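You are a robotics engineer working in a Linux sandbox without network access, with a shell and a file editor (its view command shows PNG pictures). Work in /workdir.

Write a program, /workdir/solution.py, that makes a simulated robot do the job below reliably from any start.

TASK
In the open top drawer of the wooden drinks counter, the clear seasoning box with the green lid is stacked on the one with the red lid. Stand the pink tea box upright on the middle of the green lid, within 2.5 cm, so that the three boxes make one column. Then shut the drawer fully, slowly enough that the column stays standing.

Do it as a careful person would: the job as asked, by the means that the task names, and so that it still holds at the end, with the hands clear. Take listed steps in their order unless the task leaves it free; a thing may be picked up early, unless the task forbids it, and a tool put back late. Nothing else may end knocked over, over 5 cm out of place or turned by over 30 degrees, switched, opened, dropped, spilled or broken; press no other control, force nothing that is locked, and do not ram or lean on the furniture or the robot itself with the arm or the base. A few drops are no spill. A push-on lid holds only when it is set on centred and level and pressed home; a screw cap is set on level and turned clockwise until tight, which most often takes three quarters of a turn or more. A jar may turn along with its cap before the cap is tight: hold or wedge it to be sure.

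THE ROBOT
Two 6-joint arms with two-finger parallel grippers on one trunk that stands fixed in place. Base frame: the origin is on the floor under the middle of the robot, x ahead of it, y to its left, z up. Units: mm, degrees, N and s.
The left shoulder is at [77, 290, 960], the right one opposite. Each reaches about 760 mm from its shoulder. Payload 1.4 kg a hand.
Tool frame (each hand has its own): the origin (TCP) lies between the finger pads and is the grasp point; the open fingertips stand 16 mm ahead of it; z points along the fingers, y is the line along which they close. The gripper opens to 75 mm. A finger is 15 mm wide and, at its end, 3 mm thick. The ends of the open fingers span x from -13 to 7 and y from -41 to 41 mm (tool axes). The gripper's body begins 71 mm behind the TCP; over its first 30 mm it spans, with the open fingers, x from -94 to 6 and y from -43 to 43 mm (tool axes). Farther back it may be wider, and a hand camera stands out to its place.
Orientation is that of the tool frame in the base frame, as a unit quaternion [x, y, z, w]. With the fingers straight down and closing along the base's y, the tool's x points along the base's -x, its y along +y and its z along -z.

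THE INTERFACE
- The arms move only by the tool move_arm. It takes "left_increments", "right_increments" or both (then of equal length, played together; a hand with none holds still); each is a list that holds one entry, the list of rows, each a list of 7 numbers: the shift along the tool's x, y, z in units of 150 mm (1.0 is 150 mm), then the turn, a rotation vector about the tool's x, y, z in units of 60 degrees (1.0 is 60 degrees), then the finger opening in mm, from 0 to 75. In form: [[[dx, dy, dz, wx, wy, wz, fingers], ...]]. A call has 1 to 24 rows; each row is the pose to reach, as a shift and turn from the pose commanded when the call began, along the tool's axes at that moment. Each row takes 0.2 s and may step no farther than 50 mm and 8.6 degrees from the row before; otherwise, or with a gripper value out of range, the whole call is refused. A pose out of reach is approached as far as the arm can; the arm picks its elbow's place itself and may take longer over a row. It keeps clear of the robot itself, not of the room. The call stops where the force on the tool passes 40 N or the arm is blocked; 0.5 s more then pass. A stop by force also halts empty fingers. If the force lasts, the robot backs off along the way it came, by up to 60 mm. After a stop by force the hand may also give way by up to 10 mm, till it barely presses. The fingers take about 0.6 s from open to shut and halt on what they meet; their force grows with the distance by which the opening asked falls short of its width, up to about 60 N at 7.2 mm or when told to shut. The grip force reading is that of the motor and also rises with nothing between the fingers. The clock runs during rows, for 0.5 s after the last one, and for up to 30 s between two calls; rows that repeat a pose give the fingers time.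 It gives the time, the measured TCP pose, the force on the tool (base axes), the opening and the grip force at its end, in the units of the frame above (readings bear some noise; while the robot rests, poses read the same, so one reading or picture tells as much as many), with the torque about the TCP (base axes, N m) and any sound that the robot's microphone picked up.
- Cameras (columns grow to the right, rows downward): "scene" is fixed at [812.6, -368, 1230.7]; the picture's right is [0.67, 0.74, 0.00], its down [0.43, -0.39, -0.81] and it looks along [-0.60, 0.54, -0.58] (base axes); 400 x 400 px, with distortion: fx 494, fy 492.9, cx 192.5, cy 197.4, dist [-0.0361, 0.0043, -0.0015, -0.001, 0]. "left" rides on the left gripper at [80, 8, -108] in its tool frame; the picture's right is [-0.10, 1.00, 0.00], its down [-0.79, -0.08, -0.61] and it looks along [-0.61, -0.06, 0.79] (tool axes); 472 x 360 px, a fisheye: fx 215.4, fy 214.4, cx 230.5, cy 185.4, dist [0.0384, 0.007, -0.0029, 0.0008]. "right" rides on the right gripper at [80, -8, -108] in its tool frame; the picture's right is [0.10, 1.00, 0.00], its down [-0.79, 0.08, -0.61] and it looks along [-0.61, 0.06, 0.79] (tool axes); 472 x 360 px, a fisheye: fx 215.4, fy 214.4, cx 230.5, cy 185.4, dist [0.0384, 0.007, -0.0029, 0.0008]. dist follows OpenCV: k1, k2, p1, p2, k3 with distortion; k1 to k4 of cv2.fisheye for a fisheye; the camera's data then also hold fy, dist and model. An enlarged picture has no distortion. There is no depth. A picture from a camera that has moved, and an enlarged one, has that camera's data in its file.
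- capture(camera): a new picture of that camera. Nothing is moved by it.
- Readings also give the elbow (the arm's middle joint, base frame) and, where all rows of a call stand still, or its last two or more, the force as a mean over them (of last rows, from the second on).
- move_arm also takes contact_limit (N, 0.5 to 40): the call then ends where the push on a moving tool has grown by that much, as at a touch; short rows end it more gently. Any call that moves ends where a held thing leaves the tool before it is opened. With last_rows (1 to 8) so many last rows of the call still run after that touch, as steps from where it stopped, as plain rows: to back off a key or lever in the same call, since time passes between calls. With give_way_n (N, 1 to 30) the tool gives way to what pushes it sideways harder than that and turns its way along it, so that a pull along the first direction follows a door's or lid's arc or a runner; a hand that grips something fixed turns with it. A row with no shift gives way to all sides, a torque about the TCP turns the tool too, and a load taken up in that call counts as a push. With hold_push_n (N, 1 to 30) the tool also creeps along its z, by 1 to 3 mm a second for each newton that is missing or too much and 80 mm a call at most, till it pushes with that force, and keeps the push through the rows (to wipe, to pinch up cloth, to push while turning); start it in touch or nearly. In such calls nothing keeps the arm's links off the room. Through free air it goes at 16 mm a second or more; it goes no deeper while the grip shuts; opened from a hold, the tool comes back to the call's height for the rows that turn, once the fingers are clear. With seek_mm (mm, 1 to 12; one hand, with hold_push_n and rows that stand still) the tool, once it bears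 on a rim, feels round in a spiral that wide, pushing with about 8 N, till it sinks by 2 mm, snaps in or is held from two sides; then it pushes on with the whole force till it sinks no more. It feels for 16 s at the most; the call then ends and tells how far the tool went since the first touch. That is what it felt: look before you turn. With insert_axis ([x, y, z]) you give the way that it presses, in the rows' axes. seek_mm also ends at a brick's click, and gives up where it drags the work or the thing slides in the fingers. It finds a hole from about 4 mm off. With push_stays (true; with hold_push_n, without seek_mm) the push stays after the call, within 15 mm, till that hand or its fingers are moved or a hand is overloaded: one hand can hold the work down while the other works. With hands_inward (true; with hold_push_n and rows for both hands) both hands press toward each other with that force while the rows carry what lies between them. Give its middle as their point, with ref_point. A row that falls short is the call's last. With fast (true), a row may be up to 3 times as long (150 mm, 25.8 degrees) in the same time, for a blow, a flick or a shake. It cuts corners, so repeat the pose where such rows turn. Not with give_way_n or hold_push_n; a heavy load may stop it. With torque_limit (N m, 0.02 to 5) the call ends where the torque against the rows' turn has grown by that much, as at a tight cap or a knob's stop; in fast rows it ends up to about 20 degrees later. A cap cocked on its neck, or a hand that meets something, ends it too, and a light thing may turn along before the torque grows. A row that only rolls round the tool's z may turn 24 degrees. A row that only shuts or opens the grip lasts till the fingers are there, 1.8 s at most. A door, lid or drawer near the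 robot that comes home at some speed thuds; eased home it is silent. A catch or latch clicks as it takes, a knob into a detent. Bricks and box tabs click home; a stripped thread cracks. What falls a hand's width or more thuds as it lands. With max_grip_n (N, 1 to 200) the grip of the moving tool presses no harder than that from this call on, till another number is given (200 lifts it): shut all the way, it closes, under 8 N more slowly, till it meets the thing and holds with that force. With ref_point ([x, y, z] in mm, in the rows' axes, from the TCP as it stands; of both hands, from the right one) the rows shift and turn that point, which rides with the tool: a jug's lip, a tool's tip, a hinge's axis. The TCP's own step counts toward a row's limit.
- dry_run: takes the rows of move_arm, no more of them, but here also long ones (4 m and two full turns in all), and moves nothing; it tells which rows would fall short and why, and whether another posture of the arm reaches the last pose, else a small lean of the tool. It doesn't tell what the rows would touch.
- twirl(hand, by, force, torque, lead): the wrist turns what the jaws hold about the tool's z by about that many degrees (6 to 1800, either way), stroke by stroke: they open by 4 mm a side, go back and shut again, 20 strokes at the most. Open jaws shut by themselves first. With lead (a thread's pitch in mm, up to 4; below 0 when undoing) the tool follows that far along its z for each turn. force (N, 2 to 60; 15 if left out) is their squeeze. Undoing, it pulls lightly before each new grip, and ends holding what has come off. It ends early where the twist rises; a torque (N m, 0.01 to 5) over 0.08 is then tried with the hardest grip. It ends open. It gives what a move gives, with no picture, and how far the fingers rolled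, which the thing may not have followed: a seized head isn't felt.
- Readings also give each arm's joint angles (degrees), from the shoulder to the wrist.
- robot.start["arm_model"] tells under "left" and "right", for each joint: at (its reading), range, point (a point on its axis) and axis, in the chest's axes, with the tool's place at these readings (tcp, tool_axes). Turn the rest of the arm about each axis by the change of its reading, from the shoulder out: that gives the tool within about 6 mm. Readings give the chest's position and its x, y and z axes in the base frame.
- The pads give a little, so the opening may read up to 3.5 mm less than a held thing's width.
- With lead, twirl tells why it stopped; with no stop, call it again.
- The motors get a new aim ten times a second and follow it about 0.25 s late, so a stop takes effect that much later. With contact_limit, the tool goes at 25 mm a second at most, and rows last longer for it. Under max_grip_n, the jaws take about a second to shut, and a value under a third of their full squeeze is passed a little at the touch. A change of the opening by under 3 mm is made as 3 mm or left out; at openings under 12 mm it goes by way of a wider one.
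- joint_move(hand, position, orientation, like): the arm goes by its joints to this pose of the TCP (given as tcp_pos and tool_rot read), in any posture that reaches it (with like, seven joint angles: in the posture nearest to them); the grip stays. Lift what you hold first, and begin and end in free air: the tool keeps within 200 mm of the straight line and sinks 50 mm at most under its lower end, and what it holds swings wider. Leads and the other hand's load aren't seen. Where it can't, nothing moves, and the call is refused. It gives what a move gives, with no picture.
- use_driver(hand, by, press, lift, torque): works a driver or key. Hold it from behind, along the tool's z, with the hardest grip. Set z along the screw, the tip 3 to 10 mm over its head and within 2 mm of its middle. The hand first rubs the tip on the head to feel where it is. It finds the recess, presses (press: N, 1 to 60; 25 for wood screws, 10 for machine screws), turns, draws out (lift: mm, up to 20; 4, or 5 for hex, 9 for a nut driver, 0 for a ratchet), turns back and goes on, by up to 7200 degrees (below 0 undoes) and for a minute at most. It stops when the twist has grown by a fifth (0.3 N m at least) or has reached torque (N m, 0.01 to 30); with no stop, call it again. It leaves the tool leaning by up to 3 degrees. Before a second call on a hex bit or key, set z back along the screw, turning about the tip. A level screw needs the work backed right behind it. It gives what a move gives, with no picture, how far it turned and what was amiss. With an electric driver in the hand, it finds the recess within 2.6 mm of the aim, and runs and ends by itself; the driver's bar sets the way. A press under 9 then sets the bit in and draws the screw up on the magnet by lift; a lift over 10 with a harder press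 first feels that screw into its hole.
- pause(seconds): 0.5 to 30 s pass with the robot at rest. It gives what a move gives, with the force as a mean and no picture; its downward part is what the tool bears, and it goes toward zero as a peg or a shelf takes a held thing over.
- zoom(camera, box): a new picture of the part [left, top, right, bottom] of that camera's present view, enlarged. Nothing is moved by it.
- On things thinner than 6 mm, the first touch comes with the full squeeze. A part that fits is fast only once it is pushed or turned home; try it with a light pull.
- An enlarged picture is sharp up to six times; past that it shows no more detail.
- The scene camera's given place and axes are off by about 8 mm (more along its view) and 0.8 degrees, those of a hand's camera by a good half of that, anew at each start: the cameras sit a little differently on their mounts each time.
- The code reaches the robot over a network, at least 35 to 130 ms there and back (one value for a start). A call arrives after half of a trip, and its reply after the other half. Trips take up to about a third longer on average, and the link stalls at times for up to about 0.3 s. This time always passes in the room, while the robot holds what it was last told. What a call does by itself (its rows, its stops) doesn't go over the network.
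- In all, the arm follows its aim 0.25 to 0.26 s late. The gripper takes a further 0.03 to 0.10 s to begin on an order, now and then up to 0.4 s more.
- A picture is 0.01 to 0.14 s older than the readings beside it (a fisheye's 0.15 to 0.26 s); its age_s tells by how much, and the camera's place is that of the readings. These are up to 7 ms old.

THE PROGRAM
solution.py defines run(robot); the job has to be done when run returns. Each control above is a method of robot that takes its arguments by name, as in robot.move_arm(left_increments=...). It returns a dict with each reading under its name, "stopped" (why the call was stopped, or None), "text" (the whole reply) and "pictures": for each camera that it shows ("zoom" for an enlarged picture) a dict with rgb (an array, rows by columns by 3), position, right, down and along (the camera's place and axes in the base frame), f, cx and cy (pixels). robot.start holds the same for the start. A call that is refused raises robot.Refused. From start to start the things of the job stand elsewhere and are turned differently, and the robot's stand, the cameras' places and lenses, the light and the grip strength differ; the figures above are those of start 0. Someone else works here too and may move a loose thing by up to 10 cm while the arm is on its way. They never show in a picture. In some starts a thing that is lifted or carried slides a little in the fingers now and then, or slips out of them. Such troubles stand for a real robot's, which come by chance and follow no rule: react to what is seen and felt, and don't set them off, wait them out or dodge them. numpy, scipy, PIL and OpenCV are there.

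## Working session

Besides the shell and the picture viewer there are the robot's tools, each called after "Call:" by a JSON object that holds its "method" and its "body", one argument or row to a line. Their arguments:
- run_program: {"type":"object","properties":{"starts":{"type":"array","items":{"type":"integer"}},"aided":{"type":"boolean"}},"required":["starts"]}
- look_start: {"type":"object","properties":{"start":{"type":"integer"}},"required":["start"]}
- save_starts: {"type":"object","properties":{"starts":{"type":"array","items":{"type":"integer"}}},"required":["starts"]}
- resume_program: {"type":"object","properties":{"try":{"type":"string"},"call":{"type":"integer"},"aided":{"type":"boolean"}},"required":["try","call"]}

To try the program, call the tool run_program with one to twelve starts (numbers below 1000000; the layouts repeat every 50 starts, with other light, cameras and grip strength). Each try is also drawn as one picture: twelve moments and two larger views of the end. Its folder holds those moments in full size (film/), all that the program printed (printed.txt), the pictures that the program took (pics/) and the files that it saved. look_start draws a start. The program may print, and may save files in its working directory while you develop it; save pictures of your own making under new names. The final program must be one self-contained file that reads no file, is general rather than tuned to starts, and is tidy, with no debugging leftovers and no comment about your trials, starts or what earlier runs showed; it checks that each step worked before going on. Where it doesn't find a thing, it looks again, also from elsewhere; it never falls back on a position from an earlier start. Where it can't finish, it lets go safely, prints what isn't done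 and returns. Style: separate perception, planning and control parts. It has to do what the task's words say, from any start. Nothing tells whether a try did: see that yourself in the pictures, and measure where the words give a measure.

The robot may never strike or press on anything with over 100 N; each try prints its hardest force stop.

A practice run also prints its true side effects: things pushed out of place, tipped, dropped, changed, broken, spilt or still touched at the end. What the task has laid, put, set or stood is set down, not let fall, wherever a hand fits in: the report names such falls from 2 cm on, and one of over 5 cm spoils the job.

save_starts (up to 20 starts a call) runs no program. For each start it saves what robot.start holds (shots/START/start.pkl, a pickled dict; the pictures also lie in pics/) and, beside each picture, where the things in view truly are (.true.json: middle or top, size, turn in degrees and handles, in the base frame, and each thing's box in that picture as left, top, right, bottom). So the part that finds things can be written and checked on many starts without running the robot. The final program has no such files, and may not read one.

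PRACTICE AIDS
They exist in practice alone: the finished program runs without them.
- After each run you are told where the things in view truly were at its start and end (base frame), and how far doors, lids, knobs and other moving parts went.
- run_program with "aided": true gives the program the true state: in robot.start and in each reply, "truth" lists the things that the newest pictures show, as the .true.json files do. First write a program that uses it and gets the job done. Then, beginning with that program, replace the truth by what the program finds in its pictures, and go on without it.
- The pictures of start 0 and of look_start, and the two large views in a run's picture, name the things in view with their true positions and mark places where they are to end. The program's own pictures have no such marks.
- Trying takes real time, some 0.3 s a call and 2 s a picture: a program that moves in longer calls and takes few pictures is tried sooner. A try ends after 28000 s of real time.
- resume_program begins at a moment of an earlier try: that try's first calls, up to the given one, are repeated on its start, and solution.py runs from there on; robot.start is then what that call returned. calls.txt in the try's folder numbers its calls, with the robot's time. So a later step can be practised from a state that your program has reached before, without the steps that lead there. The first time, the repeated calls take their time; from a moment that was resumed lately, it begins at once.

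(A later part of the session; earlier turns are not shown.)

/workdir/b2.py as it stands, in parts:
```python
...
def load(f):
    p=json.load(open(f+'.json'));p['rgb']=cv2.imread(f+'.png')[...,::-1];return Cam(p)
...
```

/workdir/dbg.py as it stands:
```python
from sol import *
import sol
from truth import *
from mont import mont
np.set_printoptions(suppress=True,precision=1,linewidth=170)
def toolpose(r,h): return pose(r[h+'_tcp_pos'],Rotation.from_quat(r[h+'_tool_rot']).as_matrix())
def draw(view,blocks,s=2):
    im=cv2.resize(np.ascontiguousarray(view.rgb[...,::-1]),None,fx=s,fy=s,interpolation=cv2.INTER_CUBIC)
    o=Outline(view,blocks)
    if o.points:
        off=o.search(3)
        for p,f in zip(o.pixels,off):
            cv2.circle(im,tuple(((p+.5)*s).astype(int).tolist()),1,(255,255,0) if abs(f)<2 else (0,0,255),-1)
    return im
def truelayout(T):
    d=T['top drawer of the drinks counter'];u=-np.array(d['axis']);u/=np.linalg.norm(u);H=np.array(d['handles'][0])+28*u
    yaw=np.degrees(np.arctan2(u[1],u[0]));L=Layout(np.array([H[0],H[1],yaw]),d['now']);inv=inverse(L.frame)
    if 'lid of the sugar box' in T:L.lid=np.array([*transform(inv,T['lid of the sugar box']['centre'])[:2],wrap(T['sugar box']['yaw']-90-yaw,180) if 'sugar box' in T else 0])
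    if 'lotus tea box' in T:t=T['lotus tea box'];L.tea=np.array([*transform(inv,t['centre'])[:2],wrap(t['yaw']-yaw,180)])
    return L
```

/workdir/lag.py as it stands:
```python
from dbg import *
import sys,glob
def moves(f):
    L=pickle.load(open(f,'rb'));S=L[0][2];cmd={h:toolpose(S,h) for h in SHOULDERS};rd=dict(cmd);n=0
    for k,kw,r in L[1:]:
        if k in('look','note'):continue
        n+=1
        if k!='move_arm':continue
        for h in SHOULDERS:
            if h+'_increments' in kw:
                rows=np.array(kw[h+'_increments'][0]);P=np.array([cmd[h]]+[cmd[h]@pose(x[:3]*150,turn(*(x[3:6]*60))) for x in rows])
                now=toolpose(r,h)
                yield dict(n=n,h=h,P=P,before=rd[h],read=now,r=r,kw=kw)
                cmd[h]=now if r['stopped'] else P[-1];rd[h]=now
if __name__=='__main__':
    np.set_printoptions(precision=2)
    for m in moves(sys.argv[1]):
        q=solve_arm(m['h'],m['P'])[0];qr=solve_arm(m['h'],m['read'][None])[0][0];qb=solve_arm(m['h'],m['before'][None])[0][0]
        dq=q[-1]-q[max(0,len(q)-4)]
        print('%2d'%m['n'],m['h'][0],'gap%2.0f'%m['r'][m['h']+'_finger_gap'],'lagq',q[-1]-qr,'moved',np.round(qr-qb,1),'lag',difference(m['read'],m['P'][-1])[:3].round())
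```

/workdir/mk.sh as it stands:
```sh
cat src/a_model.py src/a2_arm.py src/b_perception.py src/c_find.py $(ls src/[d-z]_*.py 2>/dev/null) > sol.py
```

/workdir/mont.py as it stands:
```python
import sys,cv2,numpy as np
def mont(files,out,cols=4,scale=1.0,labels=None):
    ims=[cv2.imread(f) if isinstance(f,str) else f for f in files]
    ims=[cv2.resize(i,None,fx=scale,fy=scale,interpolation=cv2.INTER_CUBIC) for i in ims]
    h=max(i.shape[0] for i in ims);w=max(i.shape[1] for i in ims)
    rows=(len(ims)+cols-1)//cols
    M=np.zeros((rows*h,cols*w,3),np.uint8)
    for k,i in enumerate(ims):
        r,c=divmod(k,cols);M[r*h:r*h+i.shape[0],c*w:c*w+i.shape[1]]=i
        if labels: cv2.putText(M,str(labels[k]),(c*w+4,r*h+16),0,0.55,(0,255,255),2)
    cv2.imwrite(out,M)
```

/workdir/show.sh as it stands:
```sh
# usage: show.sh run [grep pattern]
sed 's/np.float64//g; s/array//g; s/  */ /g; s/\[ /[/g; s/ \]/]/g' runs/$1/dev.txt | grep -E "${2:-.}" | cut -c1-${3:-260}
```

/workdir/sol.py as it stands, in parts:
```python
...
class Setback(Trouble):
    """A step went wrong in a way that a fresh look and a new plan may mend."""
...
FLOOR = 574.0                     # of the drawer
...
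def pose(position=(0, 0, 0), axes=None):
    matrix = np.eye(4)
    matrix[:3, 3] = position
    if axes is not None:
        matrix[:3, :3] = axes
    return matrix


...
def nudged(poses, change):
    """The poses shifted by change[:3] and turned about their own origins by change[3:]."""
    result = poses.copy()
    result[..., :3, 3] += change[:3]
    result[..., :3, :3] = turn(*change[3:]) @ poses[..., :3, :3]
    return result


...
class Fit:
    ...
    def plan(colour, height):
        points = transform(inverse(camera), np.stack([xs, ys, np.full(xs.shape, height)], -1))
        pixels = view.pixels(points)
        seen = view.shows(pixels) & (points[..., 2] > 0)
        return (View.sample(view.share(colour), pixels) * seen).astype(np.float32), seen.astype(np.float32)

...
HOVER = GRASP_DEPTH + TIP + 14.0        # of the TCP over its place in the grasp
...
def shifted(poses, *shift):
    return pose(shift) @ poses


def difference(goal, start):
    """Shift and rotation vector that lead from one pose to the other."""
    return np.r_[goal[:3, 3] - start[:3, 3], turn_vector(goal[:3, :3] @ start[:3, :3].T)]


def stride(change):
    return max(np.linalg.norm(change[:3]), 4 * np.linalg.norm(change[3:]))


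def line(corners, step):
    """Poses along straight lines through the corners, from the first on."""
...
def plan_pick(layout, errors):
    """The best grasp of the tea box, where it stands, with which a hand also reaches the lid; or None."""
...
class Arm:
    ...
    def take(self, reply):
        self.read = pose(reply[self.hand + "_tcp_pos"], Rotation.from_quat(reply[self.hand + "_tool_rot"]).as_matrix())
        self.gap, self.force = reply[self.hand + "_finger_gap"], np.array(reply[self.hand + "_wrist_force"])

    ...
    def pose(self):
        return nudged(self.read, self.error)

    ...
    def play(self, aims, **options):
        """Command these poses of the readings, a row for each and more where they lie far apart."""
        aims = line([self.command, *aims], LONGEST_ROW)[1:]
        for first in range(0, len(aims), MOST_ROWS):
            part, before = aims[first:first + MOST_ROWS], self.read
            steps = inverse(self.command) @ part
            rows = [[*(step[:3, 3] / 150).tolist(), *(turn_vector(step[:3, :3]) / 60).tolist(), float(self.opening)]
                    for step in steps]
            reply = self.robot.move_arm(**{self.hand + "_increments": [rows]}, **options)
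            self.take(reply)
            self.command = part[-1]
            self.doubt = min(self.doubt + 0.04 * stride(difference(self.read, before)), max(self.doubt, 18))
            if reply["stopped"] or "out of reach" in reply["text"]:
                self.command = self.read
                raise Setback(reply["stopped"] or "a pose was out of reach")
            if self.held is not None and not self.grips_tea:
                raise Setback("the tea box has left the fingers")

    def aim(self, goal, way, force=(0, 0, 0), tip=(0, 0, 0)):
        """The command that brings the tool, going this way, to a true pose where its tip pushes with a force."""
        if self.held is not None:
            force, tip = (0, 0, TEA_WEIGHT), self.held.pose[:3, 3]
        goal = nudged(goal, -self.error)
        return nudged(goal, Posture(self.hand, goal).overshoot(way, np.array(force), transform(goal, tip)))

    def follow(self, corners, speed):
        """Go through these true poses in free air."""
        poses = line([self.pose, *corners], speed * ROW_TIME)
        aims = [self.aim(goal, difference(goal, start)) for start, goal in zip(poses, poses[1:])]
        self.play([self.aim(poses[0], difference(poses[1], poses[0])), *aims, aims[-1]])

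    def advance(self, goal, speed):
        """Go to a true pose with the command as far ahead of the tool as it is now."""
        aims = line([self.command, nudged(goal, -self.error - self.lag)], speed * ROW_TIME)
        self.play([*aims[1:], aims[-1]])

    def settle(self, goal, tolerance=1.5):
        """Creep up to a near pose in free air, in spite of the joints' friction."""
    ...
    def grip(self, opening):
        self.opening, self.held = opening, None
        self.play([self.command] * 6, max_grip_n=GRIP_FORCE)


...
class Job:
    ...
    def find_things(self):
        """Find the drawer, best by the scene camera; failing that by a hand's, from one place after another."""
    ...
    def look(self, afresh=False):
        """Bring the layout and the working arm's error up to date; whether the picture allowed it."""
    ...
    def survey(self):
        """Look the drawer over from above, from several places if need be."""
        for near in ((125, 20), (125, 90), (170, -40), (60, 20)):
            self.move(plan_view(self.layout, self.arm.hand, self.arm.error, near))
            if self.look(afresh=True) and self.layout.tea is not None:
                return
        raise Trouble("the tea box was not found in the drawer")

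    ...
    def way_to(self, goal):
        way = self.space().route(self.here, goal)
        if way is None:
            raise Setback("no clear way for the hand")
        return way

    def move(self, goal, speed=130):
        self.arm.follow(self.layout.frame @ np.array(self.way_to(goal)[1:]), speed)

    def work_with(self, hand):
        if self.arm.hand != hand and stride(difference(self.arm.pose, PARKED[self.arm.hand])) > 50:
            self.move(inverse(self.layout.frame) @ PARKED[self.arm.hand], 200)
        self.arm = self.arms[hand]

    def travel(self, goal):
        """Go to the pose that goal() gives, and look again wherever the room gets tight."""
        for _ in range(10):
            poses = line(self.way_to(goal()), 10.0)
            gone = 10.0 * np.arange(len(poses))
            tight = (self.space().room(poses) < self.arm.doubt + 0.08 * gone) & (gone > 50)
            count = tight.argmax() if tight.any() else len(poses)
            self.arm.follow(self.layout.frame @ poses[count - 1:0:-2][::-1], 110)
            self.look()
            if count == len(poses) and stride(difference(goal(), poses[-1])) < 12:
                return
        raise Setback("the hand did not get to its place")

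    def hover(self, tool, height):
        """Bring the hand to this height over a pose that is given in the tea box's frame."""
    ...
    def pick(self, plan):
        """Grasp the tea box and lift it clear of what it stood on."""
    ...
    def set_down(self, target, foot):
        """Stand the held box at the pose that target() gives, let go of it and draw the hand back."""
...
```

```bash
cd /workdir && sh show.sh 011_start22 . 300 | sed -n '5,16p;26,48p'; cd runs/011_start22; python -c "
import sys;sys.path.insert(0,'/workdir')
from mont import *
import glob
f=sorted(glob.glob('o_*.png'));print(f);mont(f[1:3]+f[8:12],'/workdir/m.png',3,0.6)"
```

```text
 #4 t21.1 left rows 16 d [-188.4 -287.2 119.2] at [421.2, 28.1, 885.4] F [-7.2, 5.2, -0.7] gap 74.9 0.0 
LOOK #5 ok d30 err [5.3 0.5 -3.2 2.3 0.6 -1.5] at [130.7 19.6 882.4] lid [132.2 -75.4 -0.1] op301 tea [175. 4.3 0.2] 574.0 TRUE (([174.8, 4.2, 611.]), 0, 0) pa1.00/38 le0.99/375 ri0.99/335 wo0.60/273 li1.00/231 te0.89/223 
PLAN left m1.3 z [0. -3.4 -9.4] x [-10. 0. 0.] p [-13. 19.2 39.7] shift [-10. 43.7 0.] 0.7s
 #6 t26.1 left rows 12 d [-34.2 10.1 196.2] at [440.6, 52.0, 690.7] F [-1.3, 0.0, 2.1] gap 74.9 0.0 
LOOK #7 ok d11 err [5.1 -1.1 -4.8 3. 1. -1.5] at [159.5 22. 685.9] lid [132.3 -75.9 -0.3] op302 tea [192.2 60.4 0.3] 574.0 TRUE (([194.6, 70.7, 611.]), 0, 0) wo1.00/73 li1.00/340 te0.94/366 
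Trying again: the tea box has been moved.
 #8 t29.4 left rows 10 d [41.6 -78.7 -184.1] at [416.5, 26.4, 889.9] F [-10.2, 5.4, -2.4] gap 74.9 0.1 
LOOK #9 ok d11 err [5.6 -1. -1.9 1.9 0.3 -1.4] at [125.3 20.5 887.7] lid [132.2 -75.5 0.1] op301 tea [201.1 94.4 0.1] 574.0 TRUE (([201., 94., 611.]), 0, 0) pa1.00/90 le0.99/368 ri0.90/337 wo0.59/265 li1.00/223 te1.00/198 
PLAN right m0.5 z [4.5 0. -8.9] x [-8.9 0. -4.5] p [0. 0. 11.5] shift None 0.1s
 #10 t34.5 left rows 20 d [-70.7 329.8 -132.4] at [229.3, 312.1, 1003.7] F [1.4, -0.7, 0.7] gap 74.9 0.1 
 #11 t38.9 right rows 17 d [-175.2 326.9 121.6] at [410.3, 15.4, 884.8] F [-5.4, -5.3, -0.8] gap 74.9 0.1 
LOOK #12 ok d30 err [2.6 0.3 -0.6 0.3 -2.4 -0.] at [111.9 19.2 884.2] lid [132. -75.5 -0.1] op301 tea [200.7 94.1 -0.1] 574.0 TRUE (([201., 94., 611.]), 0, 0) pa0.87/438 le0.96/340 ri0.94/330 wo0.59/289 li1.00/225 te0.98/225 
 #21 t50.0 right rows 7 d [21.5 -1.4 45.2] at [419.2, 130.7, 620.6] F [-4.1, -5.2, 3.2] gap 74.9 0.2 
 #22 t52.1 right rows 6 d [0. 0. 0.] at [421.8, 132.8, 621.5] F [-5.2, -9.0, 5.0] gap 57.6 28.7 {'max_grip_n': 35.0} ['heard: crack']
 #23 t53.7 right rows 5 d [-33.3 1.2 -43.9] at [418.8, 130.5, 650.5] F [8.1, 10.3, -9.9] gap 56.2 28.6 
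Trying again: the tea box has left the fingers.
 #25 t57.2 right rows 6 d [0. 0. 0.] at [412.4, 122.3, 642.0] F [-1.6, -2.0, 0.6] gap 74.9 0.0 {'max_grip_n': 35.0} ["right hand out of reach, approached as far as the arm can: row 1 (row 1: the arm can't take that pose from this posture; short by 0.0 mm and 4.0 degrees)"]
Trying again: a pose was out of reach.
 #26 t61.0 right rows 14 d [-22.5 -69.9 -252.8] at [427.9, 43.5, 901.3] F [-2.0, -1.9, 1.4] gap 74.9 0.2 ['right hand out of reach, approached as far as the arm can: row 13 (row 13: joint 4 at its end (1 is at the shoulder); short by 20.0 mm and 3.0 degrees)']
Trying again: a pose was out of reach.
 #27 t62.6 right rows 4 d [34.4 -5.8 8.5] at [404.3, 12.1, 871.5] F [-5.6, -4.9, -2.1] gap 74.9 0.1 
LOOK #28 ok d18 err [-2.1 -1.3 -8.9 -0.3 -1.6 0.1] at [101.7 23.1 863.6] lid [132.4 -75.5 0.] op302 tea [186.4 91.3 2.3] 574.0 TRUE (([185.4, 92.6, 611.]), 0, 0) pa0.86/717 le0.92/306 ri0.97/345 wo0.54/257 li1.00/229 te0.78/232 
PLAN right m0.6 z [4.5 0. -8.9] x [-8.9 0. -4.5] p [0. 0. 11.5] shift None 0.1s
 #29 t66.5 right rows 12 d [-53.5 62.1 180.2] at [413.1, 109.8, 709.9] F [-3.4, -3.3, 2.2] gap 74.9 0.0 
LOOK #30 ok d11 err [2.1 -2.6 0.7 -0. -2.1 -0.1] at [177.5 82.6 710.2] lid [132.3 -75.5 0.2] op302 tea None 574.0 TRUE (([185.4, 92.6, 611.]), 0, 0) wo1.00/120 li0.97/128 
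Trying again: the tea box has been moved.
 #31 t70.2 right rows 10 d [-1.6 -60.6 -184.6] at [406.4, 10.9, 866.6] F [-1.4, -0.5, -1.7] gap 74.9 0.0 
LOOK #32 ok d10 err [1.1 1.7 -1.8 0.3 -2.5 0.4] at [106. 20.4 864.7] lid [131.9 -75.4 -0.1] op302 tea [185.7 91.5 2.8] 574.0 TRUE (([185.4, 92.6, 611.]), 0, 0) pa0.79/639 le0.95/320 ri0.96/341 wo0.55/258 li1.00/232 te0.81/233 
PLAN right m0.5 z [4.5 0. -8.9] x [-8.9 0. -4.5] p [-8. 0. 11.5] shift None 0.1s
 #33 t74.2 right rows 11 d [-45.3 66.6 161.4] at [402.9, 106.7, 726.2] F [-1.5, -2.1, 3.2] gap 74.9 0.0 
LOOK #34 ok d10 err [3.6 -2.1 0.5 0.3 -2.3 -0.1] at [169.1 86.9 726.4] lid [131.9 -75.4 -0.1] op302 tea None 574.0 TRUE (([185.4, 92.6, 611.]), 0, 0) wo1.00/134 li1.00/141 
Trying again: the tea box has been moved.
 #35 t77.7 right rows 9 d [-3.5 -63. -169.1] at [407.4, 13.3, 876.1] F [-8.8, -6.5, -1.7] gap 74.9 0.1 
LOOK #36 ok d10 err [1.5 2.2 -1.1 0.4 -2.6 0.3] at [108.6 21.7 875.1] lid [131.9 -75.5 -0.1] op301 tea [185. 91.3 2.4] 574.0 TRUE (([185.4, 92.6, 611.]), 0, 0) pa0.81/542 le0.95/323 ri0.99/336 wo0.56/267 li1.00/228 te0.78/230 
PLAN right m0.6 z [4.5 0. -8.9] x [-8.9 0. -4.5] p [0. 0. 11.5] shift None 0.1s
['o_005.png', 'o_007.png', 'o_009.png', 'o_012.png', 'o_014.png', 'o_016.png', 'o_018.png', 'o_028.png', 'o_030.png', 'o_032.png', 'o_034.png', 'o_036.png', 'o_038.png', 'o_040.png', 'o_042.png', 'o_049.png', 'o_051.png', 'o_053.png', 'o_055.png', 'o_057.png', 'o_059.png', 'o_061.png', 'o_063.png', 'o_065.png', 'o_067.png', 'o_069.png', 'o_071.png', 'o_073.png', 'o_075.png', 'o_077.png', 'o_079.png']
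```

View /workdir/m.png

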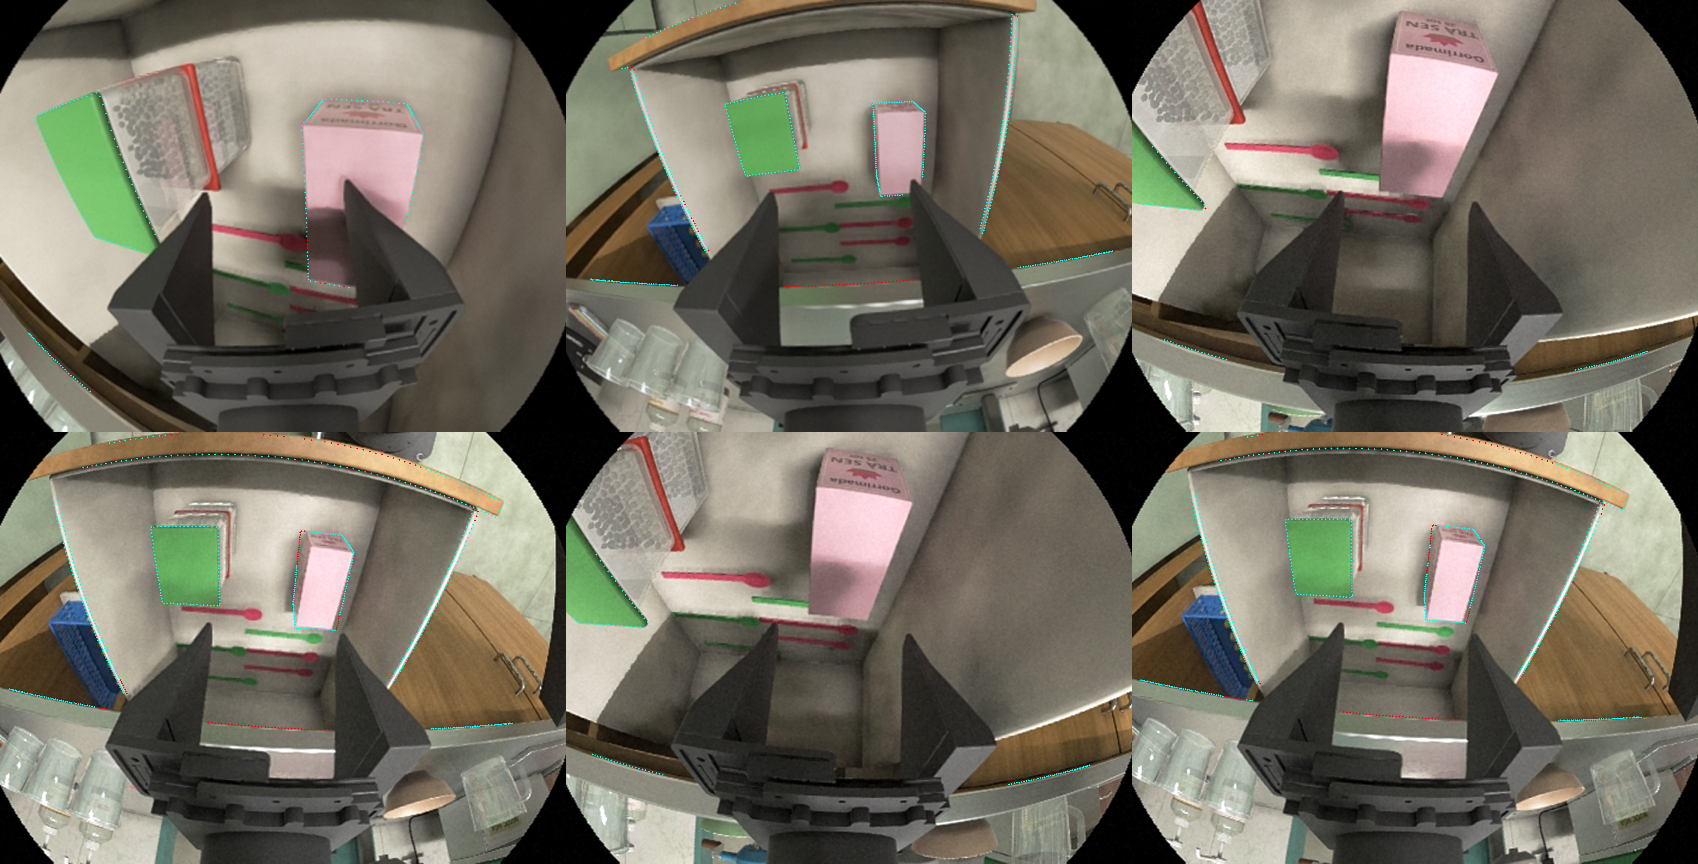

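```bash
cd /workdir && python - <<'EOF'
import pickle
L=[x for x in pickle.load(open('runs/011_start22/log.pkl','rb'))[1:] if x[0]!='look']
for n in (23,24,25,26,27):
    k,kw,r=L[n-1];print(n,k,[l for l in r['text'].split('\n') if not l.startswith(('left','chest','truth','right_elbow','right_ft'))])
EOF
python lag.py runs/011_start22/log.pkl | sed -n 13,26p
```

```text
23 move_arm ['t: 53.7', 'right_tcp_pos: [418.8, 130.5, 650.5]', 'right_tool_rot: [-0.366, 0.906, 0.087, 0.194]', 'right_wrist_force: [8.1, 10.3, -9.9]', 'right_finger_gap: 56.2', 'right_grasp_force: 28.6', 'right_joint angles: [50.2, 79.3, 0.0, 53.3, 22.9, 91.6, 5.8]', "right joints allow a turn about the tool's z of: [110.0, -120.0]"]
24 pause ['t: 55.3', 'right_tcp_pos: [418.6, 129.7, 650.0]', 'right_tool_rot: [-0.366, 0.906, 0.087, 0.193]', 'right_wrist_force: [4.5, 4.9, -4.5]', 'right_mean force: [4.61, 5.36, -5.69]', 'right_finger_gap: 56.2', 'right_grasp_force: 28.6', 'right_joint angles: [50.2, 79.3, 0.0, 53.4, 22.9, 91.6, 5.8]']
25 move_arm ['t: 57.2', 'right_tcp_pos: [412.4, 122.3, 642.0]', 'right_tool_rot: [-0.369, 0.909, 0.08, 0.179]', 'right_wrist_force: [-1.6, -2.0, 0.6]', 'right_mean force: [0.25, -0.11, -0.3]', 'right_finger_gap: 74.9', 'right_grasp_force: 0.0', 'right_joint angles: [50.2, 79.8, 0.0, 54.0, 23.7, 91.6, 5.8]', "right hand out of reach, approached as far as the arm can: row 1 (row 1: the arm can't take that pose from this posture; short by 0.0 mm and 4.0 degrees)", "right joints allow a turn about the tool's z of: [110.0, -120.0]"]
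26 move_arm ['t: 61.0', 'right_tcp_pos: [427.9, 43.5, 901.3]', 'right_tool_rot: [-0.377, 0.921, 0.041, 0.085]', 'right_wrist_force: [-2.0, -1.9, 1.4]', 'right_finger_gap: 74.9', 'right_grasp_force: 0.2', 'right_joint angles: [42.9, 67.3, 0.0, 17.0, 84.9, 89.1, -1.5]', 'right hand out of reach, approached as far as the arm can: row 13 (row 13: joint 4 at its end (1 is at the shoulder); short by 20.0 mm and 3.0 degrees)', "right joints allow a turn about the tool's z of: [20.0, -10.0]"]
27 move_arm ['t: 62.6', 'right_tcp_pos: [404.3, 12.1, 871.5]', 'right_tool_rot: [-0.383, 0.923, 0.022, 0.033]', 'right_wrist_force: [-5.6, -4.9, -2.1]', 'right_finger_gap: 74.9', 'right_grasp_force: 0.1', 'right_joint angles: [42.1, 55.5, 0.0, 47.1, 72.9, 88.8, -3.1]', "right joints allow a turn about the tool's z of: [120.0, -110.0]"]Traceback (most recent call last):
  File "/workdir/lag.py", line 18, in <module>
    q=solve_arm(m['h'],m['P'])[0];qr=solve_arm(m['h'],m['read'][None])[0][0];qb=solve_arm(m['h'],m['before'][None])[0][0]
      ^^^^^^^^^
NameError: name 'solve_arm' is not defined
```

```bash
cd /workdir && cat > exp2.py <<'EOF'

def _run(robot):
    job=Job(robot);job.find_things();job.work_with('right');job.survey()
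    arm=job.arm;plan=plan_pick(job.layout,job.errors);job.pick(plan)
    def z(n=3,**k):
        r=robot.move_arm(right_increments=[[[0,0,0,0,0,0,arm.opening]]*n],**k);arm.take(r);print('LAG',arm.lag)
    z();r=robot.pause(seconds=1.0);arm.take(r);print('paused',arm.lag);z();z()
    job.look();job.set_down(lambda:job.taken_from,FLOOR);job.survey();print('LAG',arm.lag)
    c=arm.command
    try:arm.play(line([c,shifted(c,120,120,0)],30))
    except Setback as s:print(s)
    arm.command=shifted(c,120,120,0);arm.play(line([arm.command,c],30));z()
    job.survey();plan=plan_pick(job.layout,job.errors)
    grasp = job.layout.frame @ job.hover(plan.tool, HOVER - 6);arm.advance(grasp, 45);arm.grip(0)
    for f in range(16,34,2):
        r=robot.move_arm(right_increments=[[[0,0,0,0,0,0,0]]*6],max_grip_n=f)
        if 'crack' in r['text']:break
EOF
sh mk.sh; cat sol.py devhooks.py dev2.py exp2.py > solution.py
```

```text
(no output)
```

Call:
{"method": "run_program", "body": {
  "starts": [29,19],
  "aided": true
}}

```text
start 29: the program ran to its end; ended at 77 s after 42 calls; force stops 0; side effects: none; picture: runs/012_start29/film.png
truly, at the start (base frame, mm): lotus tea box middle [457.0, 92.0, 611.0], turned -135.0 degrees; lid of the sugar box middle [526.0, -68.0, 714.0], turned to -0.0 degrees (shut 0.0, open 110.0); top drawer of the drinks counter middle [514.0, 26.0, 647.0], slid to 300.0 (shut 0.0, open 391.0); dessert bowl middle [554.0, 201.0, 866.0], turned 135.0 degrees; bowl of soybeans middle [460.0, 361.0, 868.0], turned 135.0 degrees; juice jug middle [326.0, 454.0, 898.0], turned -135.0 degrees; dessert bowl middle [650.0, 105.0, 866.0], turned 135.0 degrees; sugar box middle [523.0, -71.0, 678.0], turned 135.0 degrees; lid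 of the salt box middle [526.0, -68.0, 642.0], turned to -0.0 degrees (shut 0.0, open 110.0)
truly, at the end (base frame, mm): lotus tea box middle [462.0, 100.0, 611.0], turned -126.0 degrees; lid of the sugar box middle [525.0, -69.0, 714.0], turned to -0.0 degrees (shut 0.0, open 110.0); top drawer of the drinks counter middle [511.0, 23.0, 647.0], slid to 304.6 (shut 0.0, open 391.0); juice jug middle [326.0, 454.0, 898.0], turned -135.0 degrees; bowl of soybeans middle [460.0, 361.0, 868.0], turned 135.0 degrees; sugar box middle [521.0, -73.0, 678.0], turned 135.0 degrees; lid of the salt box middle [525.0, -69.0, 642.0], turned to -0.0 degrees (shut 0.0, open 110.0); salt box middle [522.0, -72.0, 606.0], turned 135.0 degrees; dessert bowl middle [554.0, 201.0, 866.0], turned 135.0 degrees; front roller of the cane press middle [217.0, 726.0, 1080.0], turned to -0.0 degrees (shut 0.0, open 360.0); dessert spoon middle [626.0, 44.0, 575.0], turned 135.0 degrees; dessert bowl middle [650.0, 105.0, 866.0], turned 135.0 degrees
truly, parts that move: lid of the sugar box turns from 0 (shut) to 110 (open) degrees: -0 at the start, -0 to -0 on the way, -0 at the end; top drawer of the drinks counter slides from 0 (shut) to 391 (open) mm: 300 at the start, 300 to 304.6 on the way, 304.6 at the end; lid of the salt box turns from 0 (shut) to 110 (open) degrees: -0 at the start, -0 to -0 on the way, -0 at the end; motor switch of the cane press turns from -12 (shut) to 12 (open) degrees: -12 at the start, -12 to -12 on the way, -12 at the end; front roller of the cane press turns from 0 (shut) to 360 (open) degrees: -0 at the start, -0 to -0 on the way, -0 at the end
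Not done: CRASH

start 19: the program ran to its end; ended at 71 s after 42 calls; force stops 0; side effects: none; picture: runs/012_start19/film.png
truly, at the start (base frame, mm): lotus tea box middle [486.0, 95.0, 611.0], turned -135.0 degrees; lid of the sugar box middle [526.0, -68.0, 714.0], turned to -0.0 degrees (shut 0.0, open 110.0); top drawer of the drinks counter middle [514.0, 26.0, 647.0], slid to 300.0 (shut 0.0, open 391.0); dessert bowl middle [545.0, 192.0, 866.0], turned 135.0 degrees; bowl of soybeans middle [460.0, 361.0, 868.0], turned 135.0 degrees; sugar box middle [523.0, -71.0, 678.0], turned 135.0 degrees; lid of the salt box middle [526.0, -68.0, 642.0], turned to -0.0 degrees (shut 0.0, open 110.0); dessert bowl middle [641.0, 96.0, 866.0], turned 135.0 degrees; juice jug middle [326.0, 454.0, 898.0], turned -135.0 degrees; salt box middle [523.0, -71.0, 606.0], turned 135.0 degrees; dessert spoon middle [572.0, 163.0, 575.0], turned 135.0 degrees; takeaway cup middle [792.0, 14.0, 890.0], turned 135.0 degrees
truly, at the end (base frame, mm): lotus tea box middle [506.0, 116.0, 611.0], turned -126.0 degrees; lid of the sugar box middle [545.0, -49.0, 714.0], turned to -0.0 degrees (shut 0.0, open 110.0); top drawer of the drinks counter middle [534.0, 46.0, 647.0], slid to 272.4 (shut 0.0, open 391.0); juice jug middle [326.0, 454.0, 898.0], turned -135.0 degrees; bowl of soybeans middle [460.0, 361.0, 868.0], turned 135.0 degrees; sugar box middle [542.0, -52.0, 678.0], turned 135.0 degrees; lid of the salt box middle [545.0, -49.0, 642.0], turned to -0.0 degrees (shut 0.0, open 110.0); salt box middle [542.0, -52.0, 606.0], turned 135.0 degrees; dessert bowl middle [545.0, 192.0, 866.0], turned 135.0 degrees; front roller of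 the cane press middle [217.0, 726.0, 1080.0], turned to -0.0 degrees (shut 0.0, open 360.0)
truly, parts that move: lid of the sugar box turns from 0 (shut) to 110 (open) degrees: -0 at the start, -0 to -0 on the way, -0 at the end; top drawer of the drinks counter slides from 0 (shut) to 391 (open) mm: 300 at the start, 272.4 to 300 on the way, 272.4 at the end; lid of the salt box turns from 0 (shut) to 110 (open) degrees: -0 at the start, -0 to -0 on the way, -0 at the end; front roller of the cane press turns from 0 (shut) to 360 (open) degrees: -0 at the start, -0 to -0 on the way, -0 at the end; motor switch of the cane press turns from -12 (shut) to 12 (open) degrees: -12 at the start, -12 to -12 on the way, -12 at the end
Not done: CRASH
```

```bash
cd /workdir && for r in 012_start29 012_start19; do sh show.sh $r 'LAG|paused|grip_n|stopp|Trying|reach|Error|Setback' 250; done
```

```text
 #14 t30.2 right rows 6 d [0. 0. 0.] at [455.1, 106.9, 633.2] F [-1.7, -1.8, 3.2] gap 64.1 12.7 {'max_grip_n': 14.0} 
LAG [-8.8 -9.5 -21. -2. 1.9 0.1]
paused [-8.8 -9.5 -20.9 -2. 1.9 0.1]
LAG [-8.8 -9.5 -20.9 -2. 1.9 0.1]
LAG [-8.8 -9.5 -20.8 -2. 1.9 0.1]
 #29 t48.7 right rows 6 d [0. 0. 0.] at [461.7, 115.2, 632.4] F [-2.2, -2.5, 3.4] gap 75.0 0.1 {'max_grip_n': 14.0} 
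LAG [-2.4 1. -8.4 -0.1 0.9 0.1]
 #33 t56.4 right rows 7 d [-165.5 -0.9 37.4] at [468.7, 20.6, 911.8] F [-6.3, -5.8, -1.7] gap 75.0 0.0 ['right hand out of reach, approached as far as the arm can: row 3 (row 3: joint 4 at its end (1 is at the shoulder); short by 31.0 mm and 0.0 degr
a pose was out of reach
LAG [-101.5 -102.3 -8.2 -0.8 0.9 -0.1]
 #42 t77.4 right rows 16 d [17.7 -3.9 33.2] at [257.7, -92.0, 802.4] F [1.0, 2.7, -3.5] gap 75.0 0.1 ["right hand out of reach, approached as far as the arm can: row 5 (row 5: the arm would meet the robot's body; short by 24.0 mm and 0.0 degrees)"]
 raise Setback(reply["stopped"] or "a pose was out of reach")
<run_path>.Setback: a pose was out of reach
 #17 t33.4 right rows 6 d [0. 0. 0.] at [472.2, 91.8, 624.8] F [-0.4, -1.1, 2.3] gap 64.0 13.3 {'max_grip_n': 14.0} 
LAG [-9.3 -9.2 -20.4 -2. 1.9 -0.1]
paused [-9.3 -9.2 -20.3 -2. 1.9 -0.1]
LAG [-9.3 -9.1 -20.3 -2. 1.9 -0.1]
LAG [-9.3 -9.1 -20.2 -2. 1.9 -0.1]
 #31 t50.5 right rows 6 d [0. 0. 0.] at [479.9, 95.7, 627.6] F [-4.2, -3.7, 3.2] gap 74.7 0.1 {'max_grip_n': 14.0} 
LAG [-0.4 3.9 5.7 1. -0.8 0.6]
 #35 t57.9 right rows 7 d [-167.8 0.8 25.5] at [456.6, 10.2, 893.1] F [-5.4, -4.2, 0.5] gap 74.7 0.0 ['right hand out of reach, approached as far as the arm can: row 2 (row 2: joint 4 at its end (1 is at the shoulder); short by 4.0 mm and 0.0 degrees
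a pose was out of reach
LAG [-103.4 -104. -4.1 -0.4 0.5 0.1]
 #42 t71.4 right rows 12 d [29.6 5.9 -15.1] at [255.7, -165.8, 760.2] F [2.8, 3.2, -3.7] gap 74.7 0.0 ["right hand out of reach, approached as far as the arm can: row 5 (row 5: the arm would meet the robot's body; short by 15.0 mm and 0.0 degrees)"]
 raise Setback(reply["stopped"] or "a pose was out of reach")
<run_path>.Setback: a pose was out of reach
```

```bash
cd /workdir && python - <<'EOF'
s=open('src/e_control.py').read()
s=s.replace('''            if reply["stopped"] or "out of reach" in reply["text"]:
                self.command = self.read
                raise Setback(reply["stopped"] or "a pose was out of reach")
''','''            if reply["stopped"]:
                self.command = self.read
                raise Setback(reply["stopped"])
            if "out of reach" in reply["text"]:
                self.command = self.aim(self.pose, difference(self.read, before))
                raise Setback("a pose was out of reach")
''')
s=s.replace('''        self.play([self.aim(poses[0], difference(poses[1], poses[0])), *aims, aims[-1]])
''','''        self.play([self.aim(poses[0], difference(poses[1], poses[0])), *aims, aims[-1]])

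    def recalibrate(self, goal):
        """Mend the record of the command, which a stop may have spoilt, after a free move to this pose."""
        miss = difference(goal, self.pose)
        if stride(miss) > 10:
            self.command = nudged(self.command, -miss)
''')
open('src/e_control.py','w').write(s)
s=open('src/f_job.py').read()
s=s.replace('''        self.arm.follow(self.layout.frame @ np.array(self.way_to(goal)[1:]), speed)
''','''        """Go to a pose in the open."""
        self.arm.follow(self.layout.frame @ np.array(self.way_to(goal)[1:]), speed)
        self.arm.recalibrate(self.layout.frame @ goal)
''')
s=s.replace('''            self.arm.follow(self.layout.frame @ poses[count - 1:0:-2][::-1], 110)
''','''            self.arm.follow(self.layout.frame @ poses[count - 1:0:-2][::-1], 110)
            if stride(difference(poses[count - 1], self.here)) > 22:
                raise Setback("something held the hand up")
''')
open('src/f_job.py','w').write(s)
EOF
cat > exp2.py <<'EOF'

def _run(robot):
    job=Job(robot);job.find_things();job.work_with('right')
    arm=job.arm
    for k in range(3):
        try:
            job.survey();plan=plan_pick(job.layout,job.errors)
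            grasp = job.layout.frame @ job.hover(plan.tool, HOVER - 6);arm.advance(grasp, 45);arm.grip(0);break
        except Setback:pass
    for f in range(16,36,2):
        r=robot.move_arm(right_increments=[[[0,0,0,0,0,0,0]]*8],max_grip_n=f)
        if 'crack' in r['text']:break
EOF
sh mk.sh; cat sol.py devhooks.py dev2.py exp2.py > solution.py
```

```text
(no output)
```

Call:
{"method": "run_program", "body": {
  "starts": [13,28]
}}

```text
start 13: the program ran to its end; ended at 80 s after 30 calls; force stops 0; side effects: none; picture: runs/013_start13/film.png
truly, at the start (base frame, mm): lotus tea box middle [467.0, 153.0, 611.0], turned -135.0 degrees; lid of the sugar box middle [526.0, 3.0, 714.0], turned to -0.0 degrees (shut 0.0, open 110.0); top drawer of the drinks counter middle [514.0, 97.0, 647.0], slid to 300.0 (shut 0.0, open 391.0); bowl of soybeans middle [460.0, 431.0, 868.0], turned 135.0 degrees; juice jug middle [326.0, 524.0, 898.0], turned -135.0 degrees; sugar box middle [523.0, 0.0, 678.0], turned 135.0 degrees; lid of the salt box middle [526.0, 3.0, 642.0], turned to -0.0 degrees (shut 0.0, open 110.0); dessert bowl middle [654.0, 371.0, 866.0], turned 135.0 degrees
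truly, at the end (base frame, mm): lotus tea box middle [466.0, 152.0, 611.0], turned -135.0 degrees; lid of the sugar box middle [526.0, 3.0, 714.0], turned to -0.0 degrees (shut 0.0, open 110.0); top drawer of the drinks counter middle [514.0, 97.0, 647.0], slid to 300.6 (shut 0.0, open 391.0); sugar box middle [523.0, -1.0, 678.0], turned 135.0 degrees; lid of the salt box middle [526.0, 3.0, 642.0], turned to -0.0 degrees (shut 0.0, open 110.0); dessert spoon middle [571.0, 233.0, 575.0], turned 135.0 degrees; salt box middle [523.0, -1.0, 606.0], turned 135.0 degrees; dessert spoon middle [626.0, 115.0, 575.0], turned 135.0 degrees; dessert spoon middle [605.0, 271.0, 575.0], turned 135.0 degrees; dessert spoon middle [642.0, 304.0, 575.0], turned 135.0 degrees; dessert spoon middle [711.0, 164.0, 575.0], turned 135.0 degrees; juice jug middle [326.0, 524.0, 898.0], turned -135.0 degrees; bowl of soybeans middle [460.0, 431.0, 868.0], turned 135.0 degrees; dessert spoon middle [760.0, 250.0, 575.0], turned 135.0 degrees; motor switch of the cane press middle [261.0, 645.0, 1090.0], turned to -12.0 degrees (shut -12.0, open 12.0); dessert bowl middle [654.0, 371.0, 866.0], turned 135.0 degrees
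truly, parts that move: lid of the sugar box turns from 0 (shut) to 110 (open) degrees: -0 at the start, -0 to -0 on the way, -0 at the end; top drawer of the drinks counter slides from 0 (shut) to 391 (open) mm: 300 at the start, 300 to 300.6 on the way, 300.6 at the end; lid of the salt box turns from 0 (shut) to 110 (open) degrees: -0 at the start, -0 to -0 on the way, -0 at the end; motor switch of the cane press turns from -12 (shut) to 12 (open) degrees: -12 at the start, -12 to -12 on the way, -12 at the end

start 28: the program ran to its end; ended at 59 s after 28 calls; force stops 0; side effects: tea box is still touched; picture: runs/013_start28/film.png
truly, at the start (base frame, mm): lotus tea box middle [489.0, 88.0, 611.0], turned -135.0 degrees; lid of the sugar box middle [562.0, -32.0, 714.0], turned to -0.0 degrees (shut 0.0, open 110.0); top drawer of the drinks counter middle [550.0, 62.0, 647.0], slid to 300.0 (shut 0.0, open 391.0); bowl of soybeans middle [495.0, 396.0, 868.0], turned 135.0 degrees; juice jug middle [362.0, 489.0, 898.0], turned -135.0 degrees; dessert bowl middle [648.0, 294.0, 866.0], turned 135.0 degrees; sugar box middle [559.0, -35.0, 678.0], turned 135.0 degrees
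truly, at the end (base frame, mm): lotus tea box middle [489.0, 88.0, 611.0], turned -135.0 degrees; lid of the sugar box middle [562.0, -32.0, 714.0], turned to -0.0 degrees (shut 0.0, open 110.0); top drawer of the drinks counter middle [550.0, 62.0, 647.0], slid to 299.9 (shut 0.0, open 391.0); lid of the salt box middle [562.0, -32.0, 642.0], turned to -0.0 degrees (shut 0.0, open 110.0); salt box middle [559.0, -35.0, 606.0], turned 135.0 degrees; sugar box middle [559.0, -35.0, 678.0], turned 135.0 degrees; dessert spoon middle [607.0, 199.0, 575.0], turned 135.0 degrees; dessert spoon middle [662.0, 81.0, 575.0], turned 135.0 degrees; dessert spoon middle [641.0, 236.0, 575.0], turned 135.0 degrees; dessert spoon middle [747.0, 129.0, 575.0], turned 135.0 degrees; dessert spoon middle [678.0, 269.0, 575.0], turned 135.0 degrees; juice jug middle [362.0, 489.0, 898.0], turned -135.0 degrees; bowl of soybeans middle [495.0, 396.0, 868.0], turned 135.0 degrees; dessert spoon middle [796.0, 215.0, 575.0], turned 135.0 degrees; dessert bowl middle [648.0, 294.0, 866.0], turned 135.0 degrees; dessert bowl middle [743.0, 199.0, 866.0], turned 135.0 degrees
truly, parts that move: lid of the sugar box turns from 0 (shut) to 110 (open) degrees: -0 at the start, -0 to -0 on the way, -0 at the end; top drawer of the drinks counter slides from 0 (shut) to 391 (open) mm: 300 at the start, 299.9 to 300 on the way, 299.9 at the end; lid of the salt box turns from 0 (shut) to 110 (open) degrees: -0 at the start, -0 to -0 on the way, -0 at the end; motor switch of the cane press turns from -12 (shut) to 12 (open) degrees: -12 at the start, -12 to -12 on the way, -12 at the end
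```

```bash
cd /workdir && for r in 013_start13 013_start28; do sh show.sh $r 'grip_n|stopp|Trying|reach|Error|Setback' 250 | sed 's/.*gap/gap/'; done
```

```text
gap 75.0 0.1 ['right hand out of reach, approached as far as the arm can: row 1 (row 1: the arm is stretched; short by 6.0 mm and 0.0 degrees)']
gap 75.0 0.0 ['right hand out of reach, approached as far as the arm can: row 2 (row 2: the arm is stretched; short by 8.0 mm and 1.0 degrees)']
gap 0.4 0.0 {'max_grip_n': 16} 
gap 0.4 0.1 {'max_grip_n': 18} 
gap 0.4 0.0 {'max_grip_n': 20} 
gap 0.4 0.0 {'max_grip_n': 22} 
gap 0.4 0.1 {'max_grip_n': 24} 
gap 0.4 0.0 {'max_grip_n': 26} 
gap 0.4 0.0 {'max_grip_n': 28} 
gap 0.4 0.0 {'max_grip_n': 30} 
gap 0.4 0.1 {'max_grip_n': 32} 
gap 0.4 0.0 {'max_grip_n': 34} 
gap 63.9 13.3 {'max_grip_n': 14.0} 
gap 63.9 12.4 {'max_grip_n': 16} 
gap 63.7 15.1 {'max_grip_n': 18} 
gap 63.5 20.0 {'max_grip_n': 20} 
gap 63.5 19.6 {'max_grip_n': 22} 
gap 63.3 24.7 {'max_grip_n': 24} 
gap 63.3 24.5 {'max_grip_n': 26} 
gap 63.3 24.7 {'max_grip_n': 28} 
gap 62.4 27.1 {'max_grip_n': 30} 
gap 61.8 27.7 {'max_grip_n': 32} 
gap 61.8 28.2 {'max_grip_n': 34} 
```

```bash
cd /workdir; ls; ls runs | tail -20; wc -l src/*; cat dev.sh mk.sh show.sh
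```

```text
b1.py
b2.py
cal.py
cam.py
dbg.py
dev.sh
dev2.py
devhooks.py
devlib.py
exp1.py
exp2.py
f1.py
hm.py
kin.py
lag.py
m.png
mk.sh
mont.py
ov.py
p1.py
p2.py
p3.py
pics
runs
shots
show.sh
sol.py
solution.py
src
st.py
start0
t1.py
t2.py
t3.py
t5.py
t6.py
t7.py
t8.py
truth.py
v
003_start0
004_start25
005_start2
006_start0
006_start6
006_start9
007_start0
007_start22
007_start25
008_start12
009_start12
010_start0
010_start22
011_start22
012_start19
012_start29
013_start13
013_start28
   77 src/a2_arm.py
  159 src/a_model.py
  265 src/b_perception.py
  222 src/c_find.py
  271 src/d_plan.py
  119 src/e_control.py
  284 src/f_job.py
 1397 total
sh mk.sh; cat sol.py devhooks.py dev2.py > solution.py; python -c "import solution"
cat src/a_model.py src/a2_arm.py src/b_perception.py src/c_find.py $(ls src/[d-z]_*.py 2>/dev/null) > sol.py
# usage: show.sh run [grep pattern]
sed 's/np.float64//g; s/array//g; s/  */ /g; s/\[ /[/g; s/ \]/]/g' runs/$1/dev.txt | grep -E "${2:-.}" | cut -c1-${3:-260}
```

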